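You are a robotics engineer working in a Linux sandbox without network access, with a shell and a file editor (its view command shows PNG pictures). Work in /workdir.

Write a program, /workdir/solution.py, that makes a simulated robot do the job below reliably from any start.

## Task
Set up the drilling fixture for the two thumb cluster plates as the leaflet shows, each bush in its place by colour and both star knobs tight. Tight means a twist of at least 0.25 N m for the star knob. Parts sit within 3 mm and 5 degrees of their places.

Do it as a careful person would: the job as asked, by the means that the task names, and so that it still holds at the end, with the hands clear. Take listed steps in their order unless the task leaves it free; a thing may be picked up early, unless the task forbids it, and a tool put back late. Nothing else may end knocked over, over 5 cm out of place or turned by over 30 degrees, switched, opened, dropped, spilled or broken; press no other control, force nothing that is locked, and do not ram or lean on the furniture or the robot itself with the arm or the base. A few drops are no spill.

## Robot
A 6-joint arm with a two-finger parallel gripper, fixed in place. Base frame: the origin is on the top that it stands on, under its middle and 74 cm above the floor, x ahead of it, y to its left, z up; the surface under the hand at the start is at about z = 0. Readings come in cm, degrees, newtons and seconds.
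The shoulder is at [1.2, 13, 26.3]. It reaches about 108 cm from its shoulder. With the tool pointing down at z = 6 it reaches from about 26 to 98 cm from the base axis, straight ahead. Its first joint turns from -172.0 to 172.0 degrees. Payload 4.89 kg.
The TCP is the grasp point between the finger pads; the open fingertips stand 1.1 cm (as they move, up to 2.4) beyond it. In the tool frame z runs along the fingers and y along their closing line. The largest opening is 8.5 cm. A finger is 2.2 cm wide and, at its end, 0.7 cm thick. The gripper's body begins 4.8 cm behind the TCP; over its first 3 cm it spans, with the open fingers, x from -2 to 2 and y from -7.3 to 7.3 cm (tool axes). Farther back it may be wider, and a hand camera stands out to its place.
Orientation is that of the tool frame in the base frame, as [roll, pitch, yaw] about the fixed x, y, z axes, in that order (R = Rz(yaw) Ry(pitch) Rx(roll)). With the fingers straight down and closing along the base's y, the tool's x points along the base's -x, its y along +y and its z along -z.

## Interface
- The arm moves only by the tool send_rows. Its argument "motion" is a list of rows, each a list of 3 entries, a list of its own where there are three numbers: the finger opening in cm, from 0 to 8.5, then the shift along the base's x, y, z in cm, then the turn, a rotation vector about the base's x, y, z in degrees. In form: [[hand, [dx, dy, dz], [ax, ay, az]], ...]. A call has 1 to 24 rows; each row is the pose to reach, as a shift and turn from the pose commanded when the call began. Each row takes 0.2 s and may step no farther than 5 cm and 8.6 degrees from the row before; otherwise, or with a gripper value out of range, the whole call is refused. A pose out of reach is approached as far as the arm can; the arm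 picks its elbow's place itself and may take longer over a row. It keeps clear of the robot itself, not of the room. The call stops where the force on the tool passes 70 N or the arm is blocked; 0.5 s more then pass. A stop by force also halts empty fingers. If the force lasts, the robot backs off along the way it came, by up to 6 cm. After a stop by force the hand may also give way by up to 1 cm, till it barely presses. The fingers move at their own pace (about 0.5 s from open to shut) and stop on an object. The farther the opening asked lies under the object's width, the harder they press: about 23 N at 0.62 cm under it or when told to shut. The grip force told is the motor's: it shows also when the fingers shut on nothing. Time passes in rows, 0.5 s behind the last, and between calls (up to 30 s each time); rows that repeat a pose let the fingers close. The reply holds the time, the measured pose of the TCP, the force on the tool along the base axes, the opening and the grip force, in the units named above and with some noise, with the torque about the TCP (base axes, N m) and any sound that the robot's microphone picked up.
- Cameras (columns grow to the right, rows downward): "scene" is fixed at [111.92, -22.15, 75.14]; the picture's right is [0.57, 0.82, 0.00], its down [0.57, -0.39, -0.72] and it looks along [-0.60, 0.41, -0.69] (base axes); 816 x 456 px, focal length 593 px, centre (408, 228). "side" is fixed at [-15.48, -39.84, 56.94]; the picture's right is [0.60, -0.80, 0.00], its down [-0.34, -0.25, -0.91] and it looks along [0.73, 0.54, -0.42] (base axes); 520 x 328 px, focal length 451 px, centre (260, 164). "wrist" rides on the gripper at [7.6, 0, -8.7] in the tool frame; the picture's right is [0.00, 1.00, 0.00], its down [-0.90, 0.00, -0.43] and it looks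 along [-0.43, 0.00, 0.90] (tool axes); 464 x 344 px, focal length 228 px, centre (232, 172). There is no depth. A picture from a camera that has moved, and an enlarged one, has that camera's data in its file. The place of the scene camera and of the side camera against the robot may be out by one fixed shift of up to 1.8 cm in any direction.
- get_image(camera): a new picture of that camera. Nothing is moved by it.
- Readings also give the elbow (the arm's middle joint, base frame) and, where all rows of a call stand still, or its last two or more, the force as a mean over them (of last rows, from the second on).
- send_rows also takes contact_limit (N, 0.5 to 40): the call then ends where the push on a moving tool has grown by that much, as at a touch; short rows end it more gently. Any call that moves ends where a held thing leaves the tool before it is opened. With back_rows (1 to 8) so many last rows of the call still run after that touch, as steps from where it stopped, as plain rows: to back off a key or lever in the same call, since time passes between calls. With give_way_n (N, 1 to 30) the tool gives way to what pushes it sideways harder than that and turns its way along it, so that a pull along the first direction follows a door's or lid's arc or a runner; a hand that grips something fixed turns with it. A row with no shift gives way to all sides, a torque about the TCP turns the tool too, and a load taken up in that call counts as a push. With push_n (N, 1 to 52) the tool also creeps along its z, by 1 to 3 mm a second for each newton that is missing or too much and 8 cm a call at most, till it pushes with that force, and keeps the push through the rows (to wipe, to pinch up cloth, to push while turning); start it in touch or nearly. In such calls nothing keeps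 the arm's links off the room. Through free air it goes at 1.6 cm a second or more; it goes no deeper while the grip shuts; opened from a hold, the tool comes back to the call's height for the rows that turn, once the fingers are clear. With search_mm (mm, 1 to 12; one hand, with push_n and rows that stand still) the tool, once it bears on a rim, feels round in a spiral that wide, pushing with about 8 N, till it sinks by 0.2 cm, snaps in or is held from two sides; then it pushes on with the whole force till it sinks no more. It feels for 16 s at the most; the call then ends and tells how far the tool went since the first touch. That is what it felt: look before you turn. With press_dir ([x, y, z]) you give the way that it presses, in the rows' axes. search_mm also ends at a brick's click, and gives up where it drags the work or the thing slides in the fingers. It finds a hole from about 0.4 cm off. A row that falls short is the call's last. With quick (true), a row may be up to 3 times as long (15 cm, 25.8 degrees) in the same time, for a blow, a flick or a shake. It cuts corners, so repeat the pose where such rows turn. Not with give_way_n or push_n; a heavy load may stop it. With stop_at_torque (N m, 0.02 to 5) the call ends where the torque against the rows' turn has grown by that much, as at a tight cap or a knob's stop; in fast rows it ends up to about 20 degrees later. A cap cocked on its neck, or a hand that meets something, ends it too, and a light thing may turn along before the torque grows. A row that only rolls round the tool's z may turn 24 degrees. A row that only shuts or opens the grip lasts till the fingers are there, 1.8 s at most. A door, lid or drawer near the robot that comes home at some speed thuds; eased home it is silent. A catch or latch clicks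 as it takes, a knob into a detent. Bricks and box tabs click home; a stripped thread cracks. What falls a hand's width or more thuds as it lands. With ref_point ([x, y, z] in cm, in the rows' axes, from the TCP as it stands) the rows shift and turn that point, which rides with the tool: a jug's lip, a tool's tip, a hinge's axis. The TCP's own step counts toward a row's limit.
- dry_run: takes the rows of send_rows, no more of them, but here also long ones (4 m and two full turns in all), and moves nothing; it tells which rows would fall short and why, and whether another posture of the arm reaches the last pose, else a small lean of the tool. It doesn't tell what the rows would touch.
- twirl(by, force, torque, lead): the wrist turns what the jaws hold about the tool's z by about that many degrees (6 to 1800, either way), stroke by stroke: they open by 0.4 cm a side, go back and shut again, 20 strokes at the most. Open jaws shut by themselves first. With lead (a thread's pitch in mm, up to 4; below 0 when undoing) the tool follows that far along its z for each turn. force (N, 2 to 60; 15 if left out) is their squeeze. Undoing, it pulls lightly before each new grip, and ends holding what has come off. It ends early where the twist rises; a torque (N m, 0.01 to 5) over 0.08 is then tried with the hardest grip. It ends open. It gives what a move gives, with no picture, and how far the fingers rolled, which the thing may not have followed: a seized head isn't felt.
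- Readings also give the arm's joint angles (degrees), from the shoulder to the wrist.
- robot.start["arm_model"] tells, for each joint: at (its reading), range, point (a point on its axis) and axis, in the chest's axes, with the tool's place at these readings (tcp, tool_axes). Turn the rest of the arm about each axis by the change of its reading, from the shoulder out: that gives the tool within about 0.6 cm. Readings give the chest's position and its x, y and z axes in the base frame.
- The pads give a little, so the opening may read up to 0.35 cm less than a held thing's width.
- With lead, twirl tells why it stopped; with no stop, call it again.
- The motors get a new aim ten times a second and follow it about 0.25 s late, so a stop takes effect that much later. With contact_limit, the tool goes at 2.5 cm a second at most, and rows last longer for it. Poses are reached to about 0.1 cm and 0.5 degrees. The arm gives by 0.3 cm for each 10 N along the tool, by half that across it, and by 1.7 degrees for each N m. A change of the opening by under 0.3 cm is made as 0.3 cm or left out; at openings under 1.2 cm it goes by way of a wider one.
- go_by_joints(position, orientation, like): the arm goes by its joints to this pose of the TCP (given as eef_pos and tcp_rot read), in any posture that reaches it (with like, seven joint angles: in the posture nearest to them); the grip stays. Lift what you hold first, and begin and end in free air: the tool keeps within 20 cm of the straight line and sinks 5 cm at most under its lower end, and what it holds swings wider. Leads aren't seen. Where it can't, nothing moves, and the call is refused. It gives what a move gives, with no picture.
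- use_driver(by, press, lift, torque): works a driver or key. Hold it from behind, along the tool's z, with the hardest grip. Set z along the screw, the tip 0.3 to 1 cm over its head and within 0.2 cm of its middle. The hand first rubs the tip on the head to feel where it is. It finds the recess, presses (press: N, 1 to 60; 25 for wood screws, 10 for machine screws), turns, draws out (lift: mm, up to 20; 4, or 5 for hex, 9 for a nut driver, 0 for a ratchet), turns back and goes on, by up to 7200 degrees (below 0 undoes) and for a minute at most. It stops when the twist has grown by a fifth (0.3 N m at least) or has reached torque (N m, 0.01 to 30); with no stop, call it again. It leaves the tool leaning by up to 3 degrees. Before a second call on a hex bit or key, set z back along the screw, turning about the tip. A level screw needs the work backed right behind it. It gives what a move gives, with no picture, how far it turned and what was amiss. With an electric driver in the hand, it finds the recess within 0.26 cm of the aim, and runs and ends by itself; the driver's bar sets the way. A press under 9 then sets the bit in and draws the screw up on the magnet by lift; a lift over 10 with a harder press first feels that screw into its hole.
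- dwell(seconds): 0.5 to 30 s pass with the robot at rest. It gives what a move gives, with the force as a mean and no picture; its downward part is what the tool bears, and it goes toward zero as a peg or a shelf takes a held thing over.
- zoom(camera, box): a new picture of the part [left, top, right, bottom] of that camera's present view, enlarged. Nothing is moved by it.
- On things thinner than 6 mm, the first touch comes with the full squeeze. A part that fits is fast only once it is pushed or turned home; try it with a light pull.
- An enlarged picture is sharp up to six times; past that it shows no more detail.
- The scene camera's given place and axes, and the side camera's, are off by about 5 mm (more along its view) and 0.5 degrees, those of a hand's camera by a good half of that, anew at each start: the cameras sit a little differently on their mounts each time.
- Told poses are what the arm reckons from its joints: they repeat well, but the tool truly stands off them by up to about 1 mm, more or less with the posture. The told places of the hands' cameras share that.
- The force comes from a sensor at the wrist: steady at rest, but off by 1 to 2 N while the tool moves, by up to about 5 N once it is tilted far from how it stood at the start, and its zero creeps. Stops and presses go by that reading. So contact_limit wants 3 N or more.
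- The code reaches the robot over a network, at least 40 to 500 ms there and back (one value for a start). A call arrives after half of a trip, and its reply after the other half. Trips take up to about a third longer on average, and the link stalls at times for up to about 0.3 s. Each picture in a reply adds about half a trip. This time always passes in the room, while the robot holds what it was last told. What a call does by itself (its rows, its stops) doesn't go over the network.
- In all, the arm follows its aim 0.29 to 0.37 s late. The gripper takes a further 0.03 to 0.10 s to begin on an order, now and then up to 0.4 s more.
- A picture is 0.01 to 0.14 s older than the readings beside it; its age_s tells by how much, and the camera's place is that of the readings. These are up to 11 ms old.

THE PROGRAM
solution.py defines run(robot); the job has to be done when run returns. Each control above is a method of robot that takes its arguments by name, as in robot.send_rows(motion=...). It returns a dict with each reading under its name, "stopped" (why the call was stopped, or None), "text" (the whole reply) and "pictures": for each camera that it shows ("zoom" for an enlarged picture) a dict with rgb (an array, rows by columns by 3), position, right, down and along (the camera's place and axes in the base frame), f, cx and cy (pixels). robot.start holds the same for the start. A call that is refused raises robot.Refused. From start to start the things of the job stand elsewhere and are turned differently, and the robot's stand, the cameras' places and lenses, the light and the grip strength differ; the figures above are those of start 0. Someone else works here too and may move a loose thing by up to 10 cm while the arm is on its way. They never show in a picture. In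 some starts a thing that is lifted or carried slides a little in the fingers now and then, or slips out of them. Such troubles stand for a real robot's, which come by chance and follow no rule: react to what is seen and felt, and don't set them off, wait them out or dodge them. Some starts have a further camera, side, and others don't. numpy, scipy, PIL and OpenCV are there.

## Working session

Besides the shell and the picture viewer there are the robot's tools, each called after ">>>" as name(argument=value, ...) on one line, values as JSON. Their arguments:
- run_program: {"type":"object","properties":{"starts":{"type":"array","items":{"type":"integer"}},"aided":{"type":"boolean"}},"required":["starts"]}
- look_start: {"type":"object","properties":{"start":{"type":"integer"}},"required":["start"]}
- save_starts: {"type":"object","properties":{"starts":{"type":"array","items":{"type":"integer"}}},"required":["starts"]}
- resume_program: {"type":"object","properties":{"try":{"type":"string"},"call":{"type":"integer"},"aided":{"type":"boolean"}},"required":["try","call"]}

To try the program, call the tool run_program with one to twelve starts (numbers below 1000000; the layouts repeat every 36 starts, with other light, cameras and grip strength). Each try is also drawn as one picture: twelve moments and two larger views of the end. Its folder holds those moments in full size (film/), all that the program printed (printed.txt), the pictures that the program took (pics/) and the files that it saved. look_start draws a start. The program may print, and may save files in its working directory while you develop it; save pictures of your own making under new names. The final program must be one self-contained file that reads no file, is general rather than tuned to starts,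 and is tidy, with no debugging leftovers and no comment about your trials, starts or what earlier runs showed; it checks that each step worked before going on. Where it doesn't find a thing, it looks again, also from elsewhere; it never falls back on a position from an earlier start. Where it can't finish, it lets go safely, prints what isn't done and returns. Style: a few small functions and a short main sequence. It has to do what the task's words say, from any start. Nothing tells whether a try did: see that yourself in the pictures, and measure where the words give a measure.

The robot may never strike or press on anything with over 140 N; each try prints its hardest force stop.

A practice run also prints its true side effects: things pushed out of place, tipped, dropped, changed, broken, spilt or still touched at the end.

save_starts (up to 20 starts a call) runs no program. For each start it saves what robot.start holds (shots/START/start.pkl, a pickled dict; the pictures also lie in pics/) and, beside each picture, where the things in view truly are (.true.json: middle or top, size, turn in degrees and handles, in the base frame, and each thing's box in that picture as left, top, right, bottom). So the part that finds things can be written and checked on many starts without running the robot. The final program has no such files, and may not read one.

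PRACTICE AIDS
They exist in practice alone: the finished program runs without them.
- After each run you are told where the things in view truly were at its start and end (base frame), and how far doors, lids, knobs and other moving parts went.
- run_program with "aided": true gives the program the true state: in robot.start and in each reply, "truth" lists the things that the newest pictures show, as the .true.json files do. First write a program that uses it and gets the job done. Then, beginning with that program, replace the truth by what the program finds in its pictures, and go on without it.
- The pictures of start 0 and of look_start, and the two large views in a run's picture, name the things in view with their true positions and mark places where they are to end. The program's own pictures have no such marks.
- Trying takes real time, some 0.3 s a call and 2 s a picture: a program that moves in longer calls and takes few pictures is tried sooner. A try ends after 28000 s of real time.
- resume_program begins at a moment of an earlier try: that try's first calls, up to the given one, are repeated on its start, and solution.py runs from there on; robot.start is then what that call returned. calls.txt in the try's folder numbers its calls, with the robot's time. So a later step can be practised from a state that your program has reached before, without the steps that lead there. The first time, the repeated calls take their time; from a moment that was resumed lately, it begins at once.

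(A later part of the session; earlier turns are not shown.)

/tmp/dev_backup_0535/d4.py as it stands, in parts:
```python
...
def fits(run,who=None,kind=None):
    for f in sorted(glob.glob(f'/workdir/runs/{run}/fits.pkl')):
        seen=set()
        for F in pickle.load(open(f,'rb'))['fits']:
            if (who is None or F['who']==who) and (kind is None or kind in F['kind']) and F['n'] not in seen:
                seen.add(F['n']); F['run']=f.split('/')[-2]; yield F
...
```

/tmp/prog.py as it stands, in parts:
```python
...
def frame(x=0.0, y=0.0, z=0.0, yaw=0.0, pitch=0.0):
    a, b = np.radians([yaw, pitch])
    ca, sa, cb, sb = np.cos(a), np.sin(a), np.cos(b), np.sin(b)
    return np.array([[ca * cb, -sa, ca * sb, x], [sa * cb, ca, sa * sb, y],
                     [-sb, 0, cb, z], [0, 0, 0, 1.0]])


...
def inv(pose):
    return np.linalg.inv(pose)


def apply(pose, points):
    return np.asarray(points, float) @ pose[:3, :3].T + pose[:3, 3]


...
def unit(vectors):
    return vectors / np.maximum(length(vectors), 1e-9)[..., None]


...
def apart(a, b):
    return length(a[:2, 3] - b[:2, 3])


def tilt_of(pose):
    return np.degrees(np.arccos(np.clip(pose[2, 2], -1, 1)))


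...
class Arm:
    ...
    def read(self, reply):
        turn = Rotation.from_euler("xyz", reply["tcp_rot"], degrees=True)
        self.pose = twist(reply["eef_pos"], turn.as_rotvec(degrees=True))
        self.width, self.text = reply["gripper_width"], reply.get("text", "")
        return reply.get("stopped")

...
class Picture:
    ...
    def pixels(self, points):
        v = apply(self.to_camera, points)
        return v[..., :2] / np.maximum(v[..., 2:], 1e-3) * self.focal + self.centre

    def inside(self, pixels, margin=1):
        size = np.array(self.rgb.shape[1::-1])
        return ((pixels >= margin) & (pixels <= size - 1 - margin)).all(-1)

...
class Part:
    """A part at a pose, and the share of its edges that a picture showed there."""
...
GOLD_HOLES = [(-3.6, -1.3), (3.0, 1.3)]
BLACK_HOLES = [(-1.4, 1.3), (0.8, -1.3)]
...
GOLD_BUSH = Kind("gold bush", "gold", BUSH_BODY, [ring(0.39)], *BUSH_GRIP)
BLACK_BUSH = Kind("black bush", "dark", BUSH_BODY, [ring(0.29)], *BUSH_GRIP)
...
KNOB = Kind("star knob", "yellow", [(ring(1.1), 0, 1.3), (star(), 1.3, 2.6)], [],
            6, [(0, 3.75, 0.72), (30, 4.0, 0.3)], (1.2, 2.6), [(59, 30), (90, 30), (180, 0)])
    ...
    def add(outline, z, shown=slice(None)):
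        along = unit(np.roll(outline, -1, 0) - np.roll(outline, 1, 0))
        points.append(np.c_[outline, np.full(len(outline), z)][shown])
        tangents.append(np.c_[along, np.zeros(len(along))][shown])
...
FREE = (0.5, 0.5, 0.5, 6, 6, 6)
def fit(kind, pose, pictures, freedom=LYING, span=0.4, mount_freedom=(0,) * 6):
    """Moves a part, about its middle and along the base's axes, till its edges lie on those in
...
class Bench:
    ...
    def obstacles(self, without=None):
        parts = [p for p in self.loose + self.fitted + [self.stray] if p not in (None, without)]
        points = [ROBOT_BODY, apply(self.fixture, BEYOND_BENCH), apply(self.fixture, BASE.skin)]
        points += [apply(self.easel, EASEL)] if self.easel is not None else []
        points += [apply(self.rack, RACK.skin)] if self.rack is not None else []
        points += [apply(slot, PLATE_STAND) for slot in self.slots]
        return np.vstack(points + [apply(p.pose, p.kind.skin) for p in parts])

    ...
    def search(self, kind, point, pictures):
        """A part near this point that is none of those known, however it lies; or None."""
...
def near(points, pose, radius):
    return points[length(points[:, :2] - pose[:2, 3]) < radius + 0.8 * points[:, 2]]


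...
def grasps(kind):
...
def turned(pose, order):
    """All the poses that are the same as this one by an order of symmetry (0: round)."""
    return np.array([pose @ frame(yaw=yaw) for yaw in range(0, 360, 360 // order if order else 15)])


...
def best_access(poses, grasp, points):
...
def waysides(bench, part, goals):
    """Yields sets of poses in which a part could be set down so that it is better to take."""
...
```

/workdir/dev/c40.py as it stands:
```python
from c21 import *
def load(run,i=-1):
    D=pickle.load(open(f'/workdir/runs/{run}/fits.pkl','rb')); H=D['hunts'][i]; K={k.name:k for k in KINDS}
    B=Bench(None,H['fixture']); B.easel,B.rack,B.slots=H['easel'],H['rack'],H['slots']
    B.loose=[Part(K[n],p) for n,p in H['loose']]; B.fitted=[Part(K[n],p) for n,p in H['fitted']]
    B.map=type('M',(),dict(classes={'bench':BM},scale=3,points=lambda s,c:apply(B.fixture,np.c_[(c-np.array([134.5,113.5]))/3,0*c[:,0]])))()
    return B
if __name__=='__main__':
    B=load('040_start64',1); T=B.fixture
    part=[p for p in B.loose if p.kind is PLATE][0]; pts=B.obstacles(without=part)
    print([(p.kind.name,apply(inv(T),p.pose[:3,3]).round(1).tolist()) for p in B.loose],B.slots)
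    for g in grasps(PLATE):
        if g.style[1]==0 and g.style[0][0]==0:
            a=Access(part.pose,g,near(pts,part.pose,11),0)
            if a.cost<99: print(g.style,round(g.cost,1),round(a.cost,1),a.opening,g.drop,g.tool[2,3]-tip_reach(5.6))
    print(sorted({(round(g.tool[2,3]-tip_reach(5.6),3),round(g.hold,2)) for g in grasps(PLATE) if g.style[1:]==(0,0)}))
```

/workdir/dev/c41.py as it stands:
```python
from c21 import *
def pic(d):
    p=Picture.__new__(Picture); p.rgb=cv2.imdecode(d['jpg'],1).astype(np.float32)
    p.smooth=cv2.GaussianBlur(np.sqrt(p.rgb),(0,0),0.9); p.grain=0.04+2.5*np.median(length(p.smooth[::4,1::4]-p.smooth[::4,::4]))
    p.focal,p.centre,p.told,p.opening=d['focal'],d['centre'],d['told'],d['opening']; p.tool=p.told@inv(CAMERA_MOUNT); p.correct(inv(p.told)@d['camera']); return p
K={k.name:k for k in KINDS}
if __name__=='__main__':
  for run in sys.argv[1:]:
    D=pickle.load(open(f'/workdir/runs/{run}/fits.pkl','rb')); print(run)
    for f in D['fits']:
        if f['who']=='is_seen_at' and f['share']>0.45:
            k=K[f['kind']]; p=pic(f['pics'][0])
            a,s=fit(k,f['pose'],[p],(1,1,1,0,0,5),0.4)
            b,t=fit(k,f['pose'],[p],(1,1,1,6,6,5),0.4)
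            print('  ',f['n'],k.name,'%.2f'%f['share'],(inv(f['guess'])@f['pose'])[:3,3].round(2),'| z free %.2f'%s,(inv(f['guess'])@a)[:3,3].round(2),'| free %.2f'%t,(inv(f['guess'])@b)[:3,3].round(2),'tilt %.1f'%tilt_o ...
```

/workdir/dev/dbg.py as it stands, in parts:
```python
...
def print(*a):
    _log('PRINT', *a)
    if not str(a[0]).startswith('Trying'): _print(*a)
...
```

```bash
cd /workdir/dev; cat > c42.py <<'E'
from c41 import *
# follow each bush's height through later pictures
for run in sys.argv[1:]:
    D=pickle.load(open(f'/workdir/runs/{run}/fits.pkl','rb')); T=D['fixture']; print(run)
    last=max(f['n'] for f in D['fits'] if f['who']=='is_seen_at' and 'bush' in f['kind'])
    first=min(f['n'] for f in D['fits'] if f['who']=='is_seen_at' and 'bush' in f['kind'])
    items=[(f['n'],f['who']+' '+f['kind'],f['pics'][:1]) for f in D['fits'] if f['n']>=first]+[(h['n'],'hunt '+h['kind'],h['pics']) for h in D['hunts'] if h['n']>=first]
    seen=set()
    for n,who,ps in sorted(items,key=lambda x:x[0]):
        if n in seen: continue
        seen.add(n); ps=[pic(p) for p in ps]; out=[]
        for k,holes in ((GOLD_BUSH,GOLD_HOLES),(BLACK_BUSH,BLACK_HOLES)):
            for x,y in holes:
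                g=T@frame(x,y,3.4); use=[p for p in ps if p.inside(p.pixels(apply(g,k.hull)),3).all()]
                if use:
                    b,t=fit(k,g,use,(0.15,0.15,1,6,6,0),0.5)
                    if t>0.6: out.append('%s%+.1f %.2f %s t%.0f'%(k.name[0],x,t,(inv(g)@b)[:3,3].round(2),tilt_of(b)))
        if out: print('  ',n,who,len(ps),' | '.join(out))
E
python3 c42.py 042_start13 042_start25
```

```text
042_start13
   291 is_seen_at gold bush 1 g-3.6 0.87 [ 0.12 -0.17 -0.17] t3
   315 is_seen_at gold bush 1 g+3.0 0.91 [-0.   -0.14 -0.  ] t1
   348 hunt black bush 3 g-3.6 0.86 [ 0.09 -0.28  0.21] t3
   368 is_seen_at black bush 1 b-1.4 0.95 [-0.29 -0.23  0.06] t3
   389 is_seen_at black bush 1 g+3.0 0.92 [-0.11 -0.17  0.13] t2 | b-1.4 0.91 [-0.15 -0.27  0.21] t2
   402 hunt black bush 3 g-3.6 0.96 [-0.15 -0.2  -0.07] t2 | g+3.0 0.95 [-0.08 -0.12 -0.07] t1 | b-1.4 0.92 [-0.16 -0.15 -0.11] t1
   426 hunt black bush 3 g-3.6 0.95 [-0.2  -0.08 -0.09] t2 | g+3.0 0.90 [-0.08 -0.03 -0.1 ] t3 | b-1.4 0.97 [-0.09 -0.15 -0.13] t2
   483 hunt black bush 3 g-3.6 0.85 [-0.18 -0.38  0.22] t3
   503 is_seen_at black bush 1 b+0.8 0.92 [-0.22 -0.14  0.02] t0
   536 hunt clamp strap 3 g-3.6 0.98 [ 0.13 -0.11 -0.06] t2 | g+3.0 0.92 [ 0.16 -0.1  -0.01] t2 | b-1.4 0.93 [ 0.1  -0.07 -0.09] t1
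   550 look_in_hand clamp strap 1 b-1.4 0.67 [ 0.06 -0.03 -0.09] t1
   647 hunt clamp washer 3 g-3.6 0.95 [ 0.13 -0.1  -0.08] t2 | g+3.0 0.90 [ 0.03 -0.15  0.18] t2 | b-1.4 0.92 [ 0.06 -0.04 -0.11] t0
   805 look_in_hand star knob 1 b-1.4 0.77 [-0.08 -0.09  0.03] t1
   847 hunt star knob 3 g+3.0 0.98 [ 0.01 -0.08 -0.04] t1 | b-1.4 0.97 [ 0.   -0.07 -0.22] t2 | b+0.8 0.92 [-0.18 -0.07  0.59] t31
042_start25
   304 is_seen_at gold bush 1 g-3.6 0.88 [-0.33 -0.08  0.12] t1
   330 is_seen_at gold bush 1 g+3.0 0.92 [-0.2  -0.01  0.08] t1
   355 is_seen_at black bush 1 b-1.4 0.96 [-0.09 -0.12  0.04] t3
   392 hunt black bush 3 g-3.6 0.92 [ 0.05 -0.07 -0.06] t1 | g+3.0 0.91 [ 0.07 -0.09 -0.05] t1 | b-1.4 0.95 [ 0.05 -0.08 -0.1 ] t1
   409 is_seen_at black bush 1 g+3.0 0.90 [ 0.13 -0.04  0.15] t5 | b-1.4 0.94 [0.04 0.06 0.05] t5 | b+0.8 0.92 [ 0.01 -0.08  0.06] t3
   481 look_in_hand clamp strap 1 b-1.4 0.74 [0.01 0.06 0.02] t1
   520 hunt clamp strap 3 g+3.0 0.93 [ 0.02  0.04 -0.08] t1 | b-1.4 0.92 [-0.02  0.19 -0.22] t2 | b+0.8 0.98 [-0.02  0.16 -0.29] t1
   618 hunt clamp washer 3 g+3.0 0.92 [ 0.05 -0.04  0.11] t1 | b-1.4 0.94 [ 0.13  0.05 -0.12] t0 | b+0.8 0.91 [ 0.12  0.09 -0.15] t0
   695 hunt star knob 3 g+3.0 0.93 [ 0.12  0.04 -0.07] t1 | b-1.4 0.94 [ 0.07  0.03 -0.08] t0 | b+0.8 0.94 [ 0.04  0.08 -0.09] t0
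   715 hunt star knob 3 g+3.0 0.90 [ 0.02 -0.02 -0.1 ] t2 | b-1.4 0.98 [ 0.14  0.05 -0.11] t3 | b+0.8 0.79 [-0.01  0.04 -0.15] t1
   736 hunt star knob 3 g-3.6 0.92 [-0.08 -0.12  0.54] t31 | g+3.0 0.95 [ 0.1  -0.05 -0.11] t3 | b-1.4 0.93 [ 0.12  0.05 -0.11] t2 | b+0.8 0.95 [ 0.09  0.04 -0.11] t1
   757 hunt star knob 3 g-3.6 0.94 [-0.08 -0.12  0.56] t32 | g+3.0 0.94 [ 0.06 -0.04 -0.1 ] t2 | b-1.4 0.94 [ 0.07  0.03 -0.12] t1 | b+0.8 0.92 [ 0.05  0.08 -0.13] t0
   778 hunt star knob 3 g+3.0 0.96 [ 0.03  0.01 -0.09] t0 | b-1.4 0.93 [ 0.04  0.03 -0.13] t0 | b+0.8 0.91 [ 0.02  0.08 -0.12] t1
   799 hunt star knob 3 g+3.0 0.93 [ 0.02  0.02 -0.13] t1 | b-1.4 0.97 [ 0.12  0.08 -0.17] t2 | b+0.8 0.89 [ 0.06  0.13 -0.16] t2
   820 hunt star knob 3 g-3.6 0.93 [-0.04 -0.1   0.51] t30 | g+3.0 0.96 [ 0.09 -0.06 -0.11] t2 | b-1.4 0.97 [ 0.1   0.04 -0.12] t1 | b+0.8 0.94 [ 0.04  0.06 -0.14] t0
   841 hunt star knob 3 g+3.0 0.92 [ 0.02 -0.02 -0.1 ] t2 | b-1.4 0.88 [ 0.07  0.03 -0.12] t1 | b+0.8 0.91 [ 0.08  0.05 -0.12] t2
   862 hunt star knob 3 g+3.0 0.87 [ 0.04 -0.02 -0.07] t1 | b+0.8 0.83 [ 0.01  0.01 -0.11] t2
```

View /workdir/runs/042_start13/film.png

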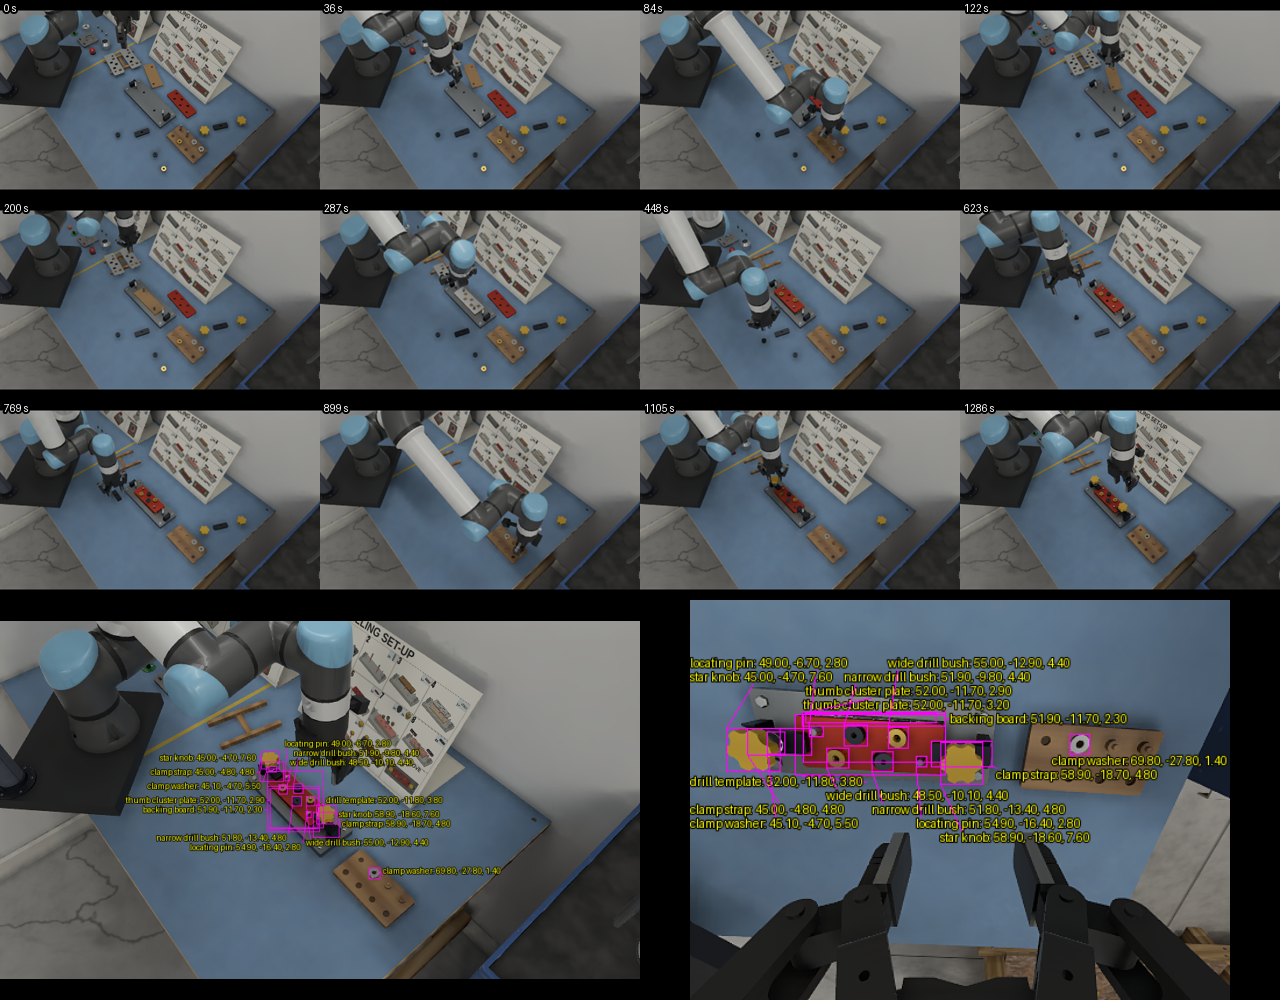

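```bash
cd /workdir/dev; for r in 032 033 034 035 036 038; do for f in ../runs/${r}_start*/log.txt; do [ -f $f ] && echo -n "$(basename $(dirname $f)):$(grep -c 'left the tool;' $f)/$(grep -c 'no longer' $f)/$(grep -c Trying $f) "; done; done; echo; grep -n "HUNT star\|plan star\|shove" ../runs/042_start15/log.txt | cut -c1-220 | head -30; cat > c43.py <<'E'
from c40 import *
for run in ('042_start15','042_start25'):
    D=pickle.load(open(f'/workdir/runs/{run}/fits.pkl','rb'))
    i=[i for i,h in enumerate(D['hunts']) if h['kind']=='star knob' and h['found'] is not None and tilt_of(h['found'])>170][0]
    B=load(run,i); T=B.fixture; part=Part(KNOB,D['hunts'][i]['found']); B.stray=part
    print(run,i,apply(inv(T),part.middle),tilt_of(part.pose))
    pts=B.obstacles(without=part)
    goals=turned(T@frame(9.8,0,5.7),0)
    origins=turned(part.pose,6)
    ok={}
    for g in grasps(KNOB):
        a=best_access(origins,g,near(pts,part.pose,11))
        if a: ok.setdefault((g.style[0][0],g.style[1]),[]).append(round(a.cost+g.cost,1))
    print({k:min(v) for k,v in ok.items()})
    for pl in waysides(B,part,goals):
        ok={}
        for g in grasps(KNOB):
            a=best_access(pl,g,near(pts,pl[0],11))
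            if a: ok.setdefault((g.style[0][0],g.style[1]),[]).append(round(a.cost+g.cost,1))
        print(round(tilt_of(pl[0])),pl[0][2,3].round(2),{k:min(v) for k,v in ok.items()})
        if tilt_of(pl[0])>80 and pl[0][2,3]>2.2: break
E
python3 c43.py
```

```text
032_start56:0/0/0 032_start57:0/0/0 032_start58:0/0/0 032_start59:0/0/0 032_start60:0/0/1 032_start61:0/0/0 032_start62:0/1/1 032_start63:2/1/2 033_start72:0/1/1 033_start73:0/1/1 033_start74:0/1/1 033_start75:0/0/0 033_start76:2/0/1 033_start77:2/1/2 033_start78:2/0/1 033_start79:0/0/1 034_start0:0/0/0 034_start2:0/0/0 034_start22:0/0/0 034_start24:0/0/0 034_start25:0/0/0 034_start26:0/0/0 036_start34:0/0/2 038_start64:2/0/1 038_start70:0/0/0 038_start71:0/1/1 038_start80:0/1/1 038_start86:2/0/1 038_start89:0/1/1 038_start90:0/0/0 038_start96:4/2/4 
147: 534.6 c409    shove black bush False cpu 2.7
244: 904.6 c682    plan star knob [32.13  7.38  0.  ] tilt 0 to [-9.8  0.   5.7] 0 cpu 1.2 dry 0 slant 0/0 tool [0.   0.   3.41] take 0.0/5.20 leave 0.0/5.20
250: 939.2 c708    HUNT star knob at [9.54 3.39 2.  ] cpu 6 None truth []
252: 951.5 c714    plan star knob [28.75 21.84  0.  ] tilt 0 to [-9.8  0.   5.7] 0 cpu 0.2 dry 0 slant 0/0 tool [ 0.   -0.    3.44] take 0.0/4.95 leave 0.0/4.95
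260: 991.5 c745    HUNT star knob at [-6.06  1.27  2.  ] cpu 6 ('mid', array([ 45.03, -18.9 ,   7.68]), 'fx', array([-9.84,  0.  ,  7.68]), 'tilt 0 share 0.87') truth []
261: 991.5 c746    plan star knob [-9.84  0.    6.38] tilt 0 to [-9.8  0.   5.7] 0 cpu 0.1 dry 0 slant 0/0 tool [ 0.   -0.    3.44] take 0.0/4.95 leave 0.0/4.95
267:1043.9 c761    plan star knob [17.84 11.86  2.6 ] tilt 180 to [ 9.8 -0.   5.7] 0 cpu 0.0 dry 0 None
268:1043.9 c761    plan star knob [17.84 11.86  2.6 ] tilt 180 to [ 12.5  -15.83   0.  ] 0 cpu 0.2 dry 0 None
269:1043.9 c761    plan star knob [17.84 11.86  2.6 ] tilt 180 to [ 11.71 -16.62   0.94] 59 cpu 0.2 dry 0 None
270:1043.9 c761    plan star knob [17.84 11.86  2.6 ] tilt 180 to [ 11.58 -16.75   1.87] 90 cpu 0.3 dry 0 None
271:1043.9 c761    plan star knob [17.84 11.86  2.6 ] tilt 180 to [ 11.58 -16.75   2.57] 90 cpu 0.3 dry 0 None
272:1043.9 c761    plan star knob [17.84 11.86  2.6 ] tilt 180 to [  9.17 -23.83   0.  ] 0 cpu 0.2 dry 0 None
273:1043.9 c761    plan star knob [17.84 11.86  2.6 ] tilt 180 to [  8.38 -24.62   0.94] 59 cpu 0.2 dry 0 None
274:1043.9 c761    plan star knob [17.84 11.86  2.6 ] tilt 180 to [  8.25 -24.75   1.87] 90 cpu 0.3 dry 0 None
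275:1043.9 c761    plan star knob [17.84 11.86  2.6 ] tilt 180 to [  8.25 -24.75   2.57] 90 cpu 0.3 dry 0 None
276:1043.9 c761    plan star knob [17.84 11.86  2.6 ] tilt 180 to [ 17.17 -24.17   0.  ] 0 cpu 0.2 dry 0 None
277:1043.9 c761    plan star knob [17.84 11.86  2.6 ] tilt 180 to [ 16.38 -24.95   0.94] 59 cpu 0.2 dry 0 None
278:1043.9 c761    plan star knob [17.84 11.86  2.6 ] tilt 180 to [ 16.25 -25.09   1.87] 90 cpu 0.3 dry 0 None
279:1043.9 c761    plan star knob [17.84 11.86  2.6 ] tilt 180 to [ 16.25 -25.09   2.57] 90 cpu 0.3 dry 0 None
280:1043.9 c761    plan star knob [17.84 11.86  2.6 ] tilt 180 to [  0.5  -26.17   0.  ] 0 cpu 0.2 dry 0 None
281:1043.9 c761    plan star knob [17.84 11.86  2.6 ] tilt 180 to [ -0.29 -26.95   0.94] 59 cpu 0.2 dry 0 None
282:1043.9 c761    plan star knob [17.84 11.86  2.6 ] tilt 180 to [ -0.42 -27.09   1.87] 90 cpu 0.3 dry 0 None
283:1043.9 c761    plan star knob [17.84 11.86  2.6 ] tilt 180 to [ -0.42 -27.09   2.57] 90 cpu 0.3 dry 0 None
284:1043.9 c761    plan star knob [17.84 11.86  2.6 ] tilt 180 to [ 9.8 -0.   5.7] 0 cpu 0.0 dry 0 None
286:1066.7 c769    shove star knob True cpu 0.3
287:1080.0 c782    HUNT star knob at [17.43  8.79  2.  ] cpu 5 ('mid', array([ 70.97, -31.62,   1.3 ]), 'fx', array([17.51,  9.33,  1.3 ]), 'tilt 180 share 0.69') truth []
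288:1080.0 c782    plan star knob [17.51  9.33  2.6 ] tilt 180 to [ 9.8 -0.   5.7] 0 cpu 0.0 dry 0 None
289:1080.0 c782    plan star knob [17.51  9.33  2.6 ] tilt 180 to [ 12.5  -15.83   0.  ] 0 cpu 0.2 dry 0 None
290:1080.0 c782    plan star knob [17.51  9.33  2.6 ] tilt 180 to [ 11.71 -16.62   0.94] 59 cpu 0.2 dry 0 None
291:1080.0 c782    plan star knob [17.51  9.33  2.6 ] tilt 180 to [ 11.58 -16.75   1.87] 90 cpu 0.4 dry 0 None
042_start15 11 [17.51  9.33  1.3 ] 179.99999879258172
{(0, -180): np.float64(1.4), (0, -174): np.float64(1.7), (0, -168): np.float64(2.2), (0, -162): np.float64(2.8), (0, -156): np.float64(3.3), (0, -150): np.float64(3.9), (0, -144): np.float64(4.7), (0, -138): np.float64(5.3), (0, -132): np.float64(6.9), (0, 132): np.float64(9.2), (0, 138): np.float64(7.2), (0, 144): np.float64(6.3), (0, 150): np.float64(4.9), (0, 156): np.float64(3.9), (0, 162): np.float64(3.1), (0, 168): np.float64(2.3), (0, 174): np.float64(1.7), (30, -180): np.float64(1.4), (30, -174): np.float64(1.7), (30, -168): np.float64(2.2), (30, -162): np.float64(2.7), (30, -156): np.float64(3.1), (30, -150): np.float64(3.4), (30, -144): np.float64(4.0), (30, -138): np.float64(4.3), (30, -132): np.float64(5.1), (30, 132): np.float64(7.8), (30, 138): np.float64(6.1), (30, 144): np.float64(5.4), (30, 150): np.float64(4.4), (30, 156): np.float64(3.8), (30, 162): np.float64(2.9), (30, 168): np.float64(2.2), (30, 174): np.float64(1.7)}
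0 0.0 {(0, -48): np.float64(4.5), (0, -42): np.float64(3.9), (0, -36): np.float64(3.2), (0, -30): np.float64(2.5), (0, -24): np.float64(1.9), (0, -18): np.float64(1.2), (0, -12): np.float64(1.0), (0, -6): np.float64(0.7), (0, 0): np.float64(0.4), (0, 6): np.float64(0.7), (0, 12): np.float64(1.0), (0, 18): np.float64(1.2), (0, 24): np.float64(1.5), (0, 30): np.float64(1.7), (0, 36): np.float64(2.0), (0, 42): np.float64(2.2), (0, 48): np.float64(2.4), (30, -48): np.float64(4.1), (30, -42): np.float64(3.6), (30, -36): np.float64(3.0), (30, -30): np.float64(2.4), (30, -24): np.float64(1.7), (30, -18): np.float64(1.1), (30, -12): np.float64(0.9), (30, -6): np.float64(0.7), (30, 0): np.float64(0.4), (30, 6): np.float64(0.7), (30, 12): np.float64(0.9), (30, 18): np.float64(1.1), (30, 24): np.float64(1.3), (30, 30): np.float64(1.5), (30, 36): np.float64(1.7), (30, 42): np.float64(1.9), (30, 48): np.float64(2.0)}
59 0.94 {(0, -96): np.float64(8.2), (0, -90): np.float64(7.5), (0, -84): np.float64(7.0), (0, -78): np.float64(6.6), (0, -72): np.float64(6.1), (0, -66): np.float64(5.7), (0, -60): np.float64(5.6), (0, -54): np.float64(5.5), (0, -48): np.float64(5.5), (0, -42): np.float64(5.8), (0, -36): np.float64(6.0), (0, -30): np.float64(6.1), (0, -24): np.float64(6.2), (0, -18): np.float64(6.6), (0, -12): np.float64(6.9)}
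90 1.87 {(0, -132): np.float64(9.5), (0, -126): np.float64(8.5), (0, -120): np.float64(7.9), (0, -114): np.float64(7.3), (0, -108): np.float64(6.9), (0, -102): np.float64(6.9), (0, -96): np.float64(6.7), (0, -90): np.float64(6.3), (0, -84): np.float64(6.7), (0, -78): np.float64(6.8), (0, -72): np.float64(6.9), (0, -66): np.float64(6.9), (0, -60): np.float64(7.2), (0, -54): np.float64(7.5), (0, -48): np.float64(8.1)}
90 2.57 {(0, -132): np.float64(8.3), (0, -126): np.float64(7.8), (0, -120): np.float64(7.3), (0, -114): np.float64(6.7), (0, -108): np.float64(6.1), (0, -102): np.float64(5.8), (0, -96): np.float64(5.5), (0, -90): np.float64(5.4), (0, -84): np.float64(5.5), (0, -78): np.float64(5.8), (0, -72): np.float64(6.0), (0, -66): np.float64(6.3), (0, -60): np.float64(6.7), (0, -54): np.float64(6.8), (0, -48): np.float64(6.9)}
042_start25 11 [ 7.1  10.87  1.3 ] 179.99999879258172
{(0, -180): np.float64(1.4), (0, -174): np.float64(1.7), (0, -168): np.float64(2.3), (0, -162): np.float64(2.9), (0, -156): np.float64(3.3), (0, -150): np.float64(3.9), (0, -144): np.float64(4.7), (0, -138): np.float64(5.3), (0, -132): np.float64(6.8), (0, 132): np.float64(9.2), (0, 138): np.float64(7.2), (0, 144): np.float64(6.2), (0, 150): np.float64(5.0), (0, 156): np.float64(4.0), (0, 162): np.float64(3.1), (0, 168): np.float64(2.3), (0, 174): np.float64(1.7), (30, -180): np.float64(1.4), (30, -174): np.float64(1.7), (30, -168): np.float64(2.2), (30, -162): np.float64(2.7), (30, -156): np.float64(3.1), (30, -150): np.float64(3.4), (30, -144): np.float64(4.0), (30, -138): np.float64(4.3), (30, -132): np.float64(5.1), (30, 138): np.float64(7.4), (30, 144): np.float64(5.4), (30, 150): np.float64(4.4), (30, 156): np.float64(3.7), (30, 162): np.float64(2.9), (30, 168): np.float64(2.2), (30, 174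): np.float64(1.7)}
0 0.0 {(0, -48): np.float64(4.5), (0, -42): np.float64(3.9), (0, -36): np.float64(3.3), (0, -30): np.float64(2.5), (0, -24): np.float64(1.9), (0, -18): np.float64(1.3), (0, -12): np.float64(1.0), (0, -6): np.float64(0.7), (0, 0): np.float64(0.4), (0, 6): np.float64(0.7), (0, 12): np.float64(1.0), (0, 18): np.float64(1.2), (0, 24): np.float64(1.5), (0, 30): np.float64(1.7), (0, 36): np.float64(2.0), (0, 42): np.float64(2.2), (0, 48): np.float64(2.4), (30, -48): np.float64(4.1), (30, -42): np.float64(3.6), (30, -36): np.float64(3.0), (30, -30): np.float64(2.4), (30, -24): np.float64(1.8), (30, -18): np.float64(1.2), (30, -12): np.float64(0.9), (30, -6): np.float64(0.7), (30, 0): np.float64(0.4), (30, 6): np.float64(0.7), (30, 12): np.float64(0.9), (30, 18): np.float64(1.1), (30, 24): np.float64(1.3), (30, 30): np.float64(1.5), (30, 36): np.float64(1.7), (30, 42): np.float64(1.9), (30, 48): np.float64(2.0)}
59 0.94 {(0, -96): np.float64(8.3), (0, -90): np.float64(7.6), (0, -84): np.float64(7.0), (0, -78): np.float64(6.6), (0, -72): np.float64(6.1), (0, -66): np.float64(5.7), (0, -60): np.float64(5.6), (0, -54): np.float64(5.5), (0, -48): np.float64(5.5), (0, -42): np.float64(5.8), (0, -36): np.float64(6.0), (0, -30): np.float64(6.1), (0, -24): np.float64(6.2), (0, -18): np.float64(6.6), (0, -12): np.float64(6.9)}
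90 1.87 {(0, -132): np.float64(9.6), (0, -126): np.float64(8.7), (0, -120): np.float64(8.0), (0, -114): np.float64(7.3), (0, -108): np.float64(6.9), (0, -102): np.float64(6.9), (0, -96): np.float64(6.7), (0, -90): np.float64(6.3), (0, -84): np.float64(6.7), (0, -78): np.float64(6.8), (0, -72): np.float64(6.9), (0, -66): np.float64(6.9), (0, -60): np.float64(7.2), (0, -54): np.float64(7.5), (0, -48): np.float64(8.1)}
90 2.57 {(0, -132): np.float64(8.4), (0, -126): np.float64(8.0), (0, -120): np.float64(7.4), (0, -114): np.float64(6.7), (0, -108): np.float64(6.0), (0, -102): np.float64(5.8), (0, -96): np.float64(5.5), (0, -90): np.float64(5.4), (0, -84): np.float64(5.5), (0, -78): np.float64(5.8), (0, -72): np.float64(6.0), (0, -66): np.float64(6.3), (0, -60): np.float64(6.7), (0, -54): np.float64(6.8), (0, -48): np.float64(6.9)}
```

```bash
cd /workdir/dev; cat > c44.py <<'E'
from c41 import *
import glob
from multiprocessing import Pool
def one(run):
    D=pickle.load(open(run+'/fits.pkl','rb')); out=[]
    for f in D['fits']:
        if f['who']=='is_seen_at' and f['share']>0.45:
            k=K[f['kind']]; p=pic(f['pics'][0])
            b,t=fit(k,f['pose'],[p],FREE,0.5)
            if tilt_of(b)>6 or t>f['share']+0.2: out.append(f"{run[-12:]} {f['n']} {k.name} {f['share']:.2f} -> {t:.2f} tilt {tilt_of(b):.0f} {(inv(f['guess'])@b)[:3,3].round(2)}")
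    return out
def two(run):
    D=pickle.load(open(run+'/fits.pkl','rb')); T=D['fixture']; out=[]
    ns=[f['n'] for f in D['fits'] if f['who']=='is_seen_at' and 'bush' in f['kind']]
    for h in D['hunts']:
        if ns and h['n']>max(ns):
            for p in map(pic,h['pics']):
              for k,holes in ((GOLD_BUSH,GOLD_HOLES),(BLACK_BUSH,BLACK_HOLES)):
                for x,y in holes:
                    g=T@frame(x,y,3.4)
                    if p.inside(p.pixels(apply(g,k.hull)),3).all() and unit(p.eye-g[:3,3])[2]>0.85:
                        a,s=fit(k,g,[p]); b,t=fit(k,a,[p],FREE,0.5)
                        out.append((run[-12:],h['n'],x,round(s,2),round(apart(a,g),2),round(t,2),round(tilt_of(b))))
    return out
if __name__=='__main__':
    runs=sorted(glob.glob('/workdir/runs/03[238]_start*')+glob.glob('/workdir/runs/042_start*'))
    with Pool(4) as P:
        for o in P.map(one,runs):
            for l in o: print(l)
        R=sum(P.map(two,runs),[])
    print(len(R)); print(np.percentile([r[3] for r in R],[5,25,50]))
    for r in R:
        if r[3]<0.68 or r[4]>0.3 or r[6]>8: print(*r)
E
nproc; time python3 c44.py; cat res.py; grep -n "DONE\|DROP\|FAILED\| cal " ../runs/042_start25/log.txt | tail -12 | cut -c1-200; grep -n "HUNT star" ../runs/042_start25/log.txt | cut -c1-200 | head -5
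```

```text
2
/033_start79 341 clamp strap 0.73 -> 0.69 tilt 9 [-0.   -0.15  0.21]
/038_start64 163 thumb cluster plate 0.51 -> 0.97 tilt 0 [ 0.02  0.02 -0.42]
s/042_start1 892 clamp washer 0.58 -> 0.79 tilt 1 [-0.26 -0.02  0.37]
/042_start13 634 clamp washer 0.52 -> 0.92 tilt 26 [-0.08  0.05  1.18]
/042_start28 817 drill template 0.54 -> 0.96 tilt 1 [-0.07  0.06 -0.3 ]
/042_start28 1128 clamp strap 0.58 -> 0.80 tilt 5 [-0.11  0.06 -0.08]
137
[0.5  0.92 0.96]
/042_start13 536 0.8 0.55 0.41 0.9 30
/042_start13 536 0.8 0.41 0.6 0.59 9
/042_start13 647 0.8 0.61 0.43 0.9 29
/042_start13 647 0.8 0.43 0.58 0.62 6
/042_start13 847 0.8 0.36 0.43 0.32 65
/042_start13 847 0.8 0.42 0.52 0.93 30
/042_start15 708 3.0 0.89 0.03 0.83 10
/042_start15 745 0.8 1.0 0.13 1.0 12
/042_start25 618 -3.6 0.5 0.56 0.89 13
/042_start25 618 -3.6 0.49 0.45 0.73 25
/042_start25 695 -3.6 0.51 0.37 0.66 6
/042_start25 695 -3.6 0.53 0.45 0.99 21
/042_start25 695 -3.6 0.5 0.47 0.92 30
/042_start25 736 -3.6 0.5 0.39 0.92 21
/042_start25 757 -3.6 0.5 0.47 0.96 16
/042_start25 820 -3.6 0.47 0.49 0.99 25

_ALL = [(kind, frame(x, y, z)) for kind, places, z, entry in LEAFLET for x, y in places]
LEAFLET = LEAFLET[3:4]
def prepare(arm):
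    camera = Camera(arm); camera.error = twist([-0.25, 0.01, -0.37], [0.27, -0.05, 0.1])
    bench = Bench(camera, frame(59.91, 23.52, 0, -0.05))
    arm.move(at_height(arm.pose, SAFE_HEIGHT))
    take_stock(bench, survey(arm, bench, 0))
    bench.fitted = [Part(k, bench.fixture @ p) for k, p in _ALL[:4]]
    return bench
_S['sim'] = 480
164: 732.4 c426    DROP clamp strap [ 14.18 -12.4    9.45]
170: 782.2 c452    DROP clamp strap [ 20.96 -15.95   9.5 ]
180: 845.1 c487  DONE clamp strap
185: 875.9 c504    DROP clamp strap [9.82 0.05 9.56]
206:1014.4 c584  DONE clamp strap
212:1044.4 c602    DROP clamp washer [-9.84  0.04  7.97]
223:1104.2 c638  DONE clamp washer
232:1141.5 c663  DONE clamp washer
237:1171.3 c680    DROP star knob [-0.28  1.93  9.49]
411:1597.3 c870  PRINT FAILED the star knob could not be fitted
423:1674.7 c914    DROP star knob [24.45 -7.12  5.51]
444:1813.5 c980  DONE star knob
239:1191.7 c695    HUNT star knob at [-0.28  1.94  2.  ] cpu 6 ('mid', array([64.71, -8.96,  1.3 ]), 'fx', array([ 7.12, 10.87,  1.3 ]), 'tilt 0 share 0.90') truth []
243:1225.5 c715    HUNT star knob at [ 7.12 10.87  2.  ] cpu 5 ('mid', array([64.7 , -8.95,  1.3 ]), 'fx', array([ 7.1 , 10.87,  1.3 ]), 'tilt 180 share 0.67') truth []
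264:1277.8 c736    HUNT star knob at [4.79 8.8  2.  ] cpu 5 ('mid', array([62.15, -8.83,  1.3 ]), 'fx', array([5.21, 9.15, 1.3 ]), 'tilt 180 share 0.68') truth []
285:1330.0 c757    HUNT star knob at [2.9  7.09 2.  ] cpu 5 ('mid', array([59.57, -8.7 ,  1.3 ]), 'fx', array([3.3 , 7.42, 1.3 ]), 'tilt 180 share 0.65') truth []
306:1375.5 c778    HUNT star knob at [6.34 8.07 2.  ] cpu 5 ('mid', array([ 61.2 , -10.44,   1.3 ]), 'fx', array([5.69, 7.34, 1.3 ]), 'tilt 180 share 0.64') truth []
real	0m8.138s
user	0m14.238s
sys	0m0.677s
```

```bash
cd /workdir/dev; sed -n 237,244p ../runs/042_start25/log.txt | cut -c1-250; cat > c45.py <<'E'
from c41 import *
D=pickle.load(open('/workdir/runs/042_start25/fits.pkl','rb')); rows=[]
for n in (695,715):
    h=[h for h in D['hunts'] if h['n']==n][0]; row=[]
    for p in map(pic,h['pics']):
        c=p.pixels(apply(h['found'],KNOB.middle)).astype(int); im=np.pad(p.rgb.astype(np.uint8),((70,70),(70,70),(0,0)))
        row.append(cv2.resize(im[c[1]+10:c[1]+130,c[0]+10:c[0]+130],(300,300),interpolation=cv2.INTER_CUBIC))
    rows.append(np.hstack(row))
cv2.imwrite('/tmp/v.png',np.vstack(rows)[...,::-1])
E
python3 c45.py
```

```text
1171.3 c680    DROP star knob [-0.28  1.93  9.49]
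1171.3 c680  PRINT Trying again: a move was stopped (the held thing left the tool).
1191.7 c695    HUNT star knob at [-0.28  1.94  2.  ] cpu 6 ('mid', array([64.71, -8.96,  1.3 ]), 'fx', array([ 7.12, 10.87,  1.3 ]), 'tilt 0 share 0.90') truth []
1191.7 c696    plan star knob [ 7.12 10.87 -0.  ] tilt 0 to [-9.8  0.   5.7] 0 cpu 0.2 dry 0 slant 0/0 tool [-0.    0.    3.41] take 0.0/5.20 leave 0.0/5.20
1204.4 c700      fit take_hold star knob share 0.28 d [-0.43  0.39  0.  ] rot [ 0.    0.   -0.17]
1204.4 c700  PRINT Trying again: the star knob is no longer where it was.
1225.5 c715    HUNT star knob at [ 7.12 10.87  2.  ] cpu 5 ('mid', array([64.7 , -8.95,  1.3 ]), 'fx', array([ 7.1 , 10.87,  1.3 ]), 'tilt 180 share 0.67') truth []
1225.5 c715    plan star knob [ 7.1  10.87  2.6 ] tilt 180 to [-9.8  0.   5.7] 0 cpu 0.0 dry 0 None
```

View /tmp/v.png

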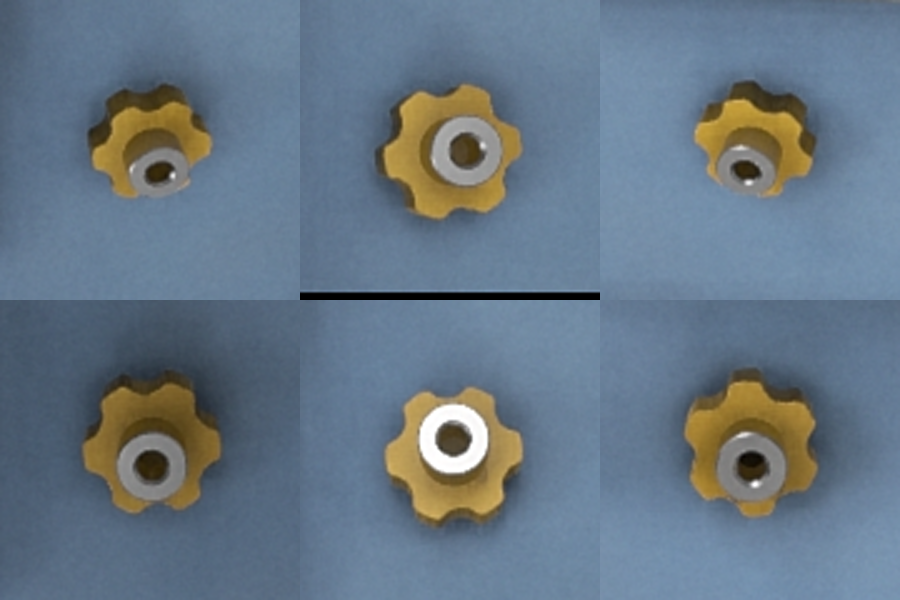

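```bash
cd /workdir; cat > /tmp/st.py <<'E'
import re,glob,numpy as np
for f in sorted(glob.glob('runs/0[2-4][0-9]_start*/log.txt')):
    if f<'runs/026': continue
    L=open(f).read().splitlines(); last=None
    for i,l in enumerate(L):
        m=re.search(r'fit take_hold (.*) share ([\d.]+) d \[(.*?)\]',l)
        if m:
            d=np.hypot(*np.array(m[3].split(),float)[:2]); s=float(m[2])
            key=(m[1],round(s,1),round(d,1))
            if s<0.55 or d>0.25:
                if key!=last: print(f.split('/')[1],l[:13],m[1],s,'%.2f'%d,'REJ' if 'no longer' in L[i+1] else '', re.search(r'plan.*?(\[.*?\] tilt \d+)',[x for x in L[:i] if ' plan ' in x][-1])[1])
            last=key
E
python3 /tmp/st.py
```

```text
026_start25  260.1 c171   drill template 0.24 0.57 REJ [10.53 12.97 -0.  ] tilt 0
029_start21  419.1 c273   black bush 0.0 0.74 REJ [ 26.04 -22.95  -0.  ] tilt 0
029_start22  455.2 c326   clamp strap 0.01 0.74 REJ [26.42 19.41  0.  ] tilt 0
029_start24  160.1 c121   backing board 0.02 0.81 REJ [-5.27 12.57 -0.08] tilt 0
029_start37  243.5 c202   gold bush 0.0 0.51 REJ [  8.64 -14.57   0.  ] tilt 0
029_start41  122.7 c102   backing board 0.37 0.59 REJ [-8.04 11.52 -0.  ] tilt 0
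029_start54  130.5 c102   backing board 0.39 1.44 REJ [ -5.07 -21.57  -0.  ] tilt 0
032_start62  418.8 c325   clamp strap 0.06 0.84 REJ [24.79 10.11  0.  ] tilt 0
032_start63  323.1 c229   gold bush 0.0 0.33 REJ [22.79  9.31  0.  ] tilt 0
033_start72  451.7 c257   black bush 0.1 0.68 REJ [16.04 -1.   -0.12] tilt 0
033_start73  466.6 c293   black bush 0.0 0.40 REJ [37.67  8.62  0.97] tilt 90
033_start74  371.0 c320   clamp strap 0.01 0.57 REJ [ 31.66 -16.53  -0.  ] tilt 0
033_start77  253.8 c203   drill template 0.06 0.34 REJ [10.21  9.47 -0.08] tilt 0
038_start71  158.2 c102   backing board 0.02 0.48 REJ [-11.46  11.5   -0.  ] tilt 0
038_start80  443.3 c354   clamp strap 0.07 0.95 REJ [32.11 23.81  0.  ] tilt 0
038_start89  431.4 c275   black bush 0.0 0.38 REJ [ 32.53 -14.52   0.  ] tilt 0
038_start96  430.1 c294   black bush 0.0 0.45 REJ [ 1.45 15.98  0.  ] tilt 0
038_start96  444.0 c306   black bush 0.0 0.24 REJ [17.37 17.32  0.  ] tilt 0
042_start1  124.3 c96    locating pin 0.4 0.06 REJ [19.47 -1.86  1.68] tilt 90
042_start1  188.6 c141   locating pin 0.5 0.21  [23.59 -2.56  0.35] tilt 59
042_start1  222.8 c163   locating pin 0.4 0.11 REJ [19.75 -1.16  1.55] tilt 90
042_start1  249.9 c182   locating pin 0.4 0.02 REJ [19.76 -1.13  1.63] tilt 90
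042_start1  951.7 c682   black bush 0.0 0.54 REJ [ 11.23 -10.09   0.  ] tilt 0
042_start10  275.0 c169   drill template 0.04 0.52 REJ [ 9.77  9.96 -0.  ] tilt 0
042_start13  966.8 c676   clamp washer 0.58 0.54 REJ [24.1   1.15  2.  ] tilt 0
042_start13 1071.5 c784   clamp washer 0.61 0.45 REJ [24.03  1.11  2.  ] tilt 0
042_start15  559.2 c418   black bush 0.0 0.50 REJ [  8.52 -10.57   0.  ] tilt 0
042_start15  642.0 c481   black bush 0.0 0.53 REJ [24.02  8.65  0.  ] tilt 0
042_start15  657.1 c493   black bush 0.07 0.19 REJ [39.35  3.9   0.  ] tilt 0
042_start25 1204.4 c700   star knob 0.28 0.58 REJ [ 7.12 10.87 -0.  ] tilt 0
042_start3  960.9 c653   clamp washer 0.4 0.02 REJ [15.73  1.31 -0.  ] tilt 0
```

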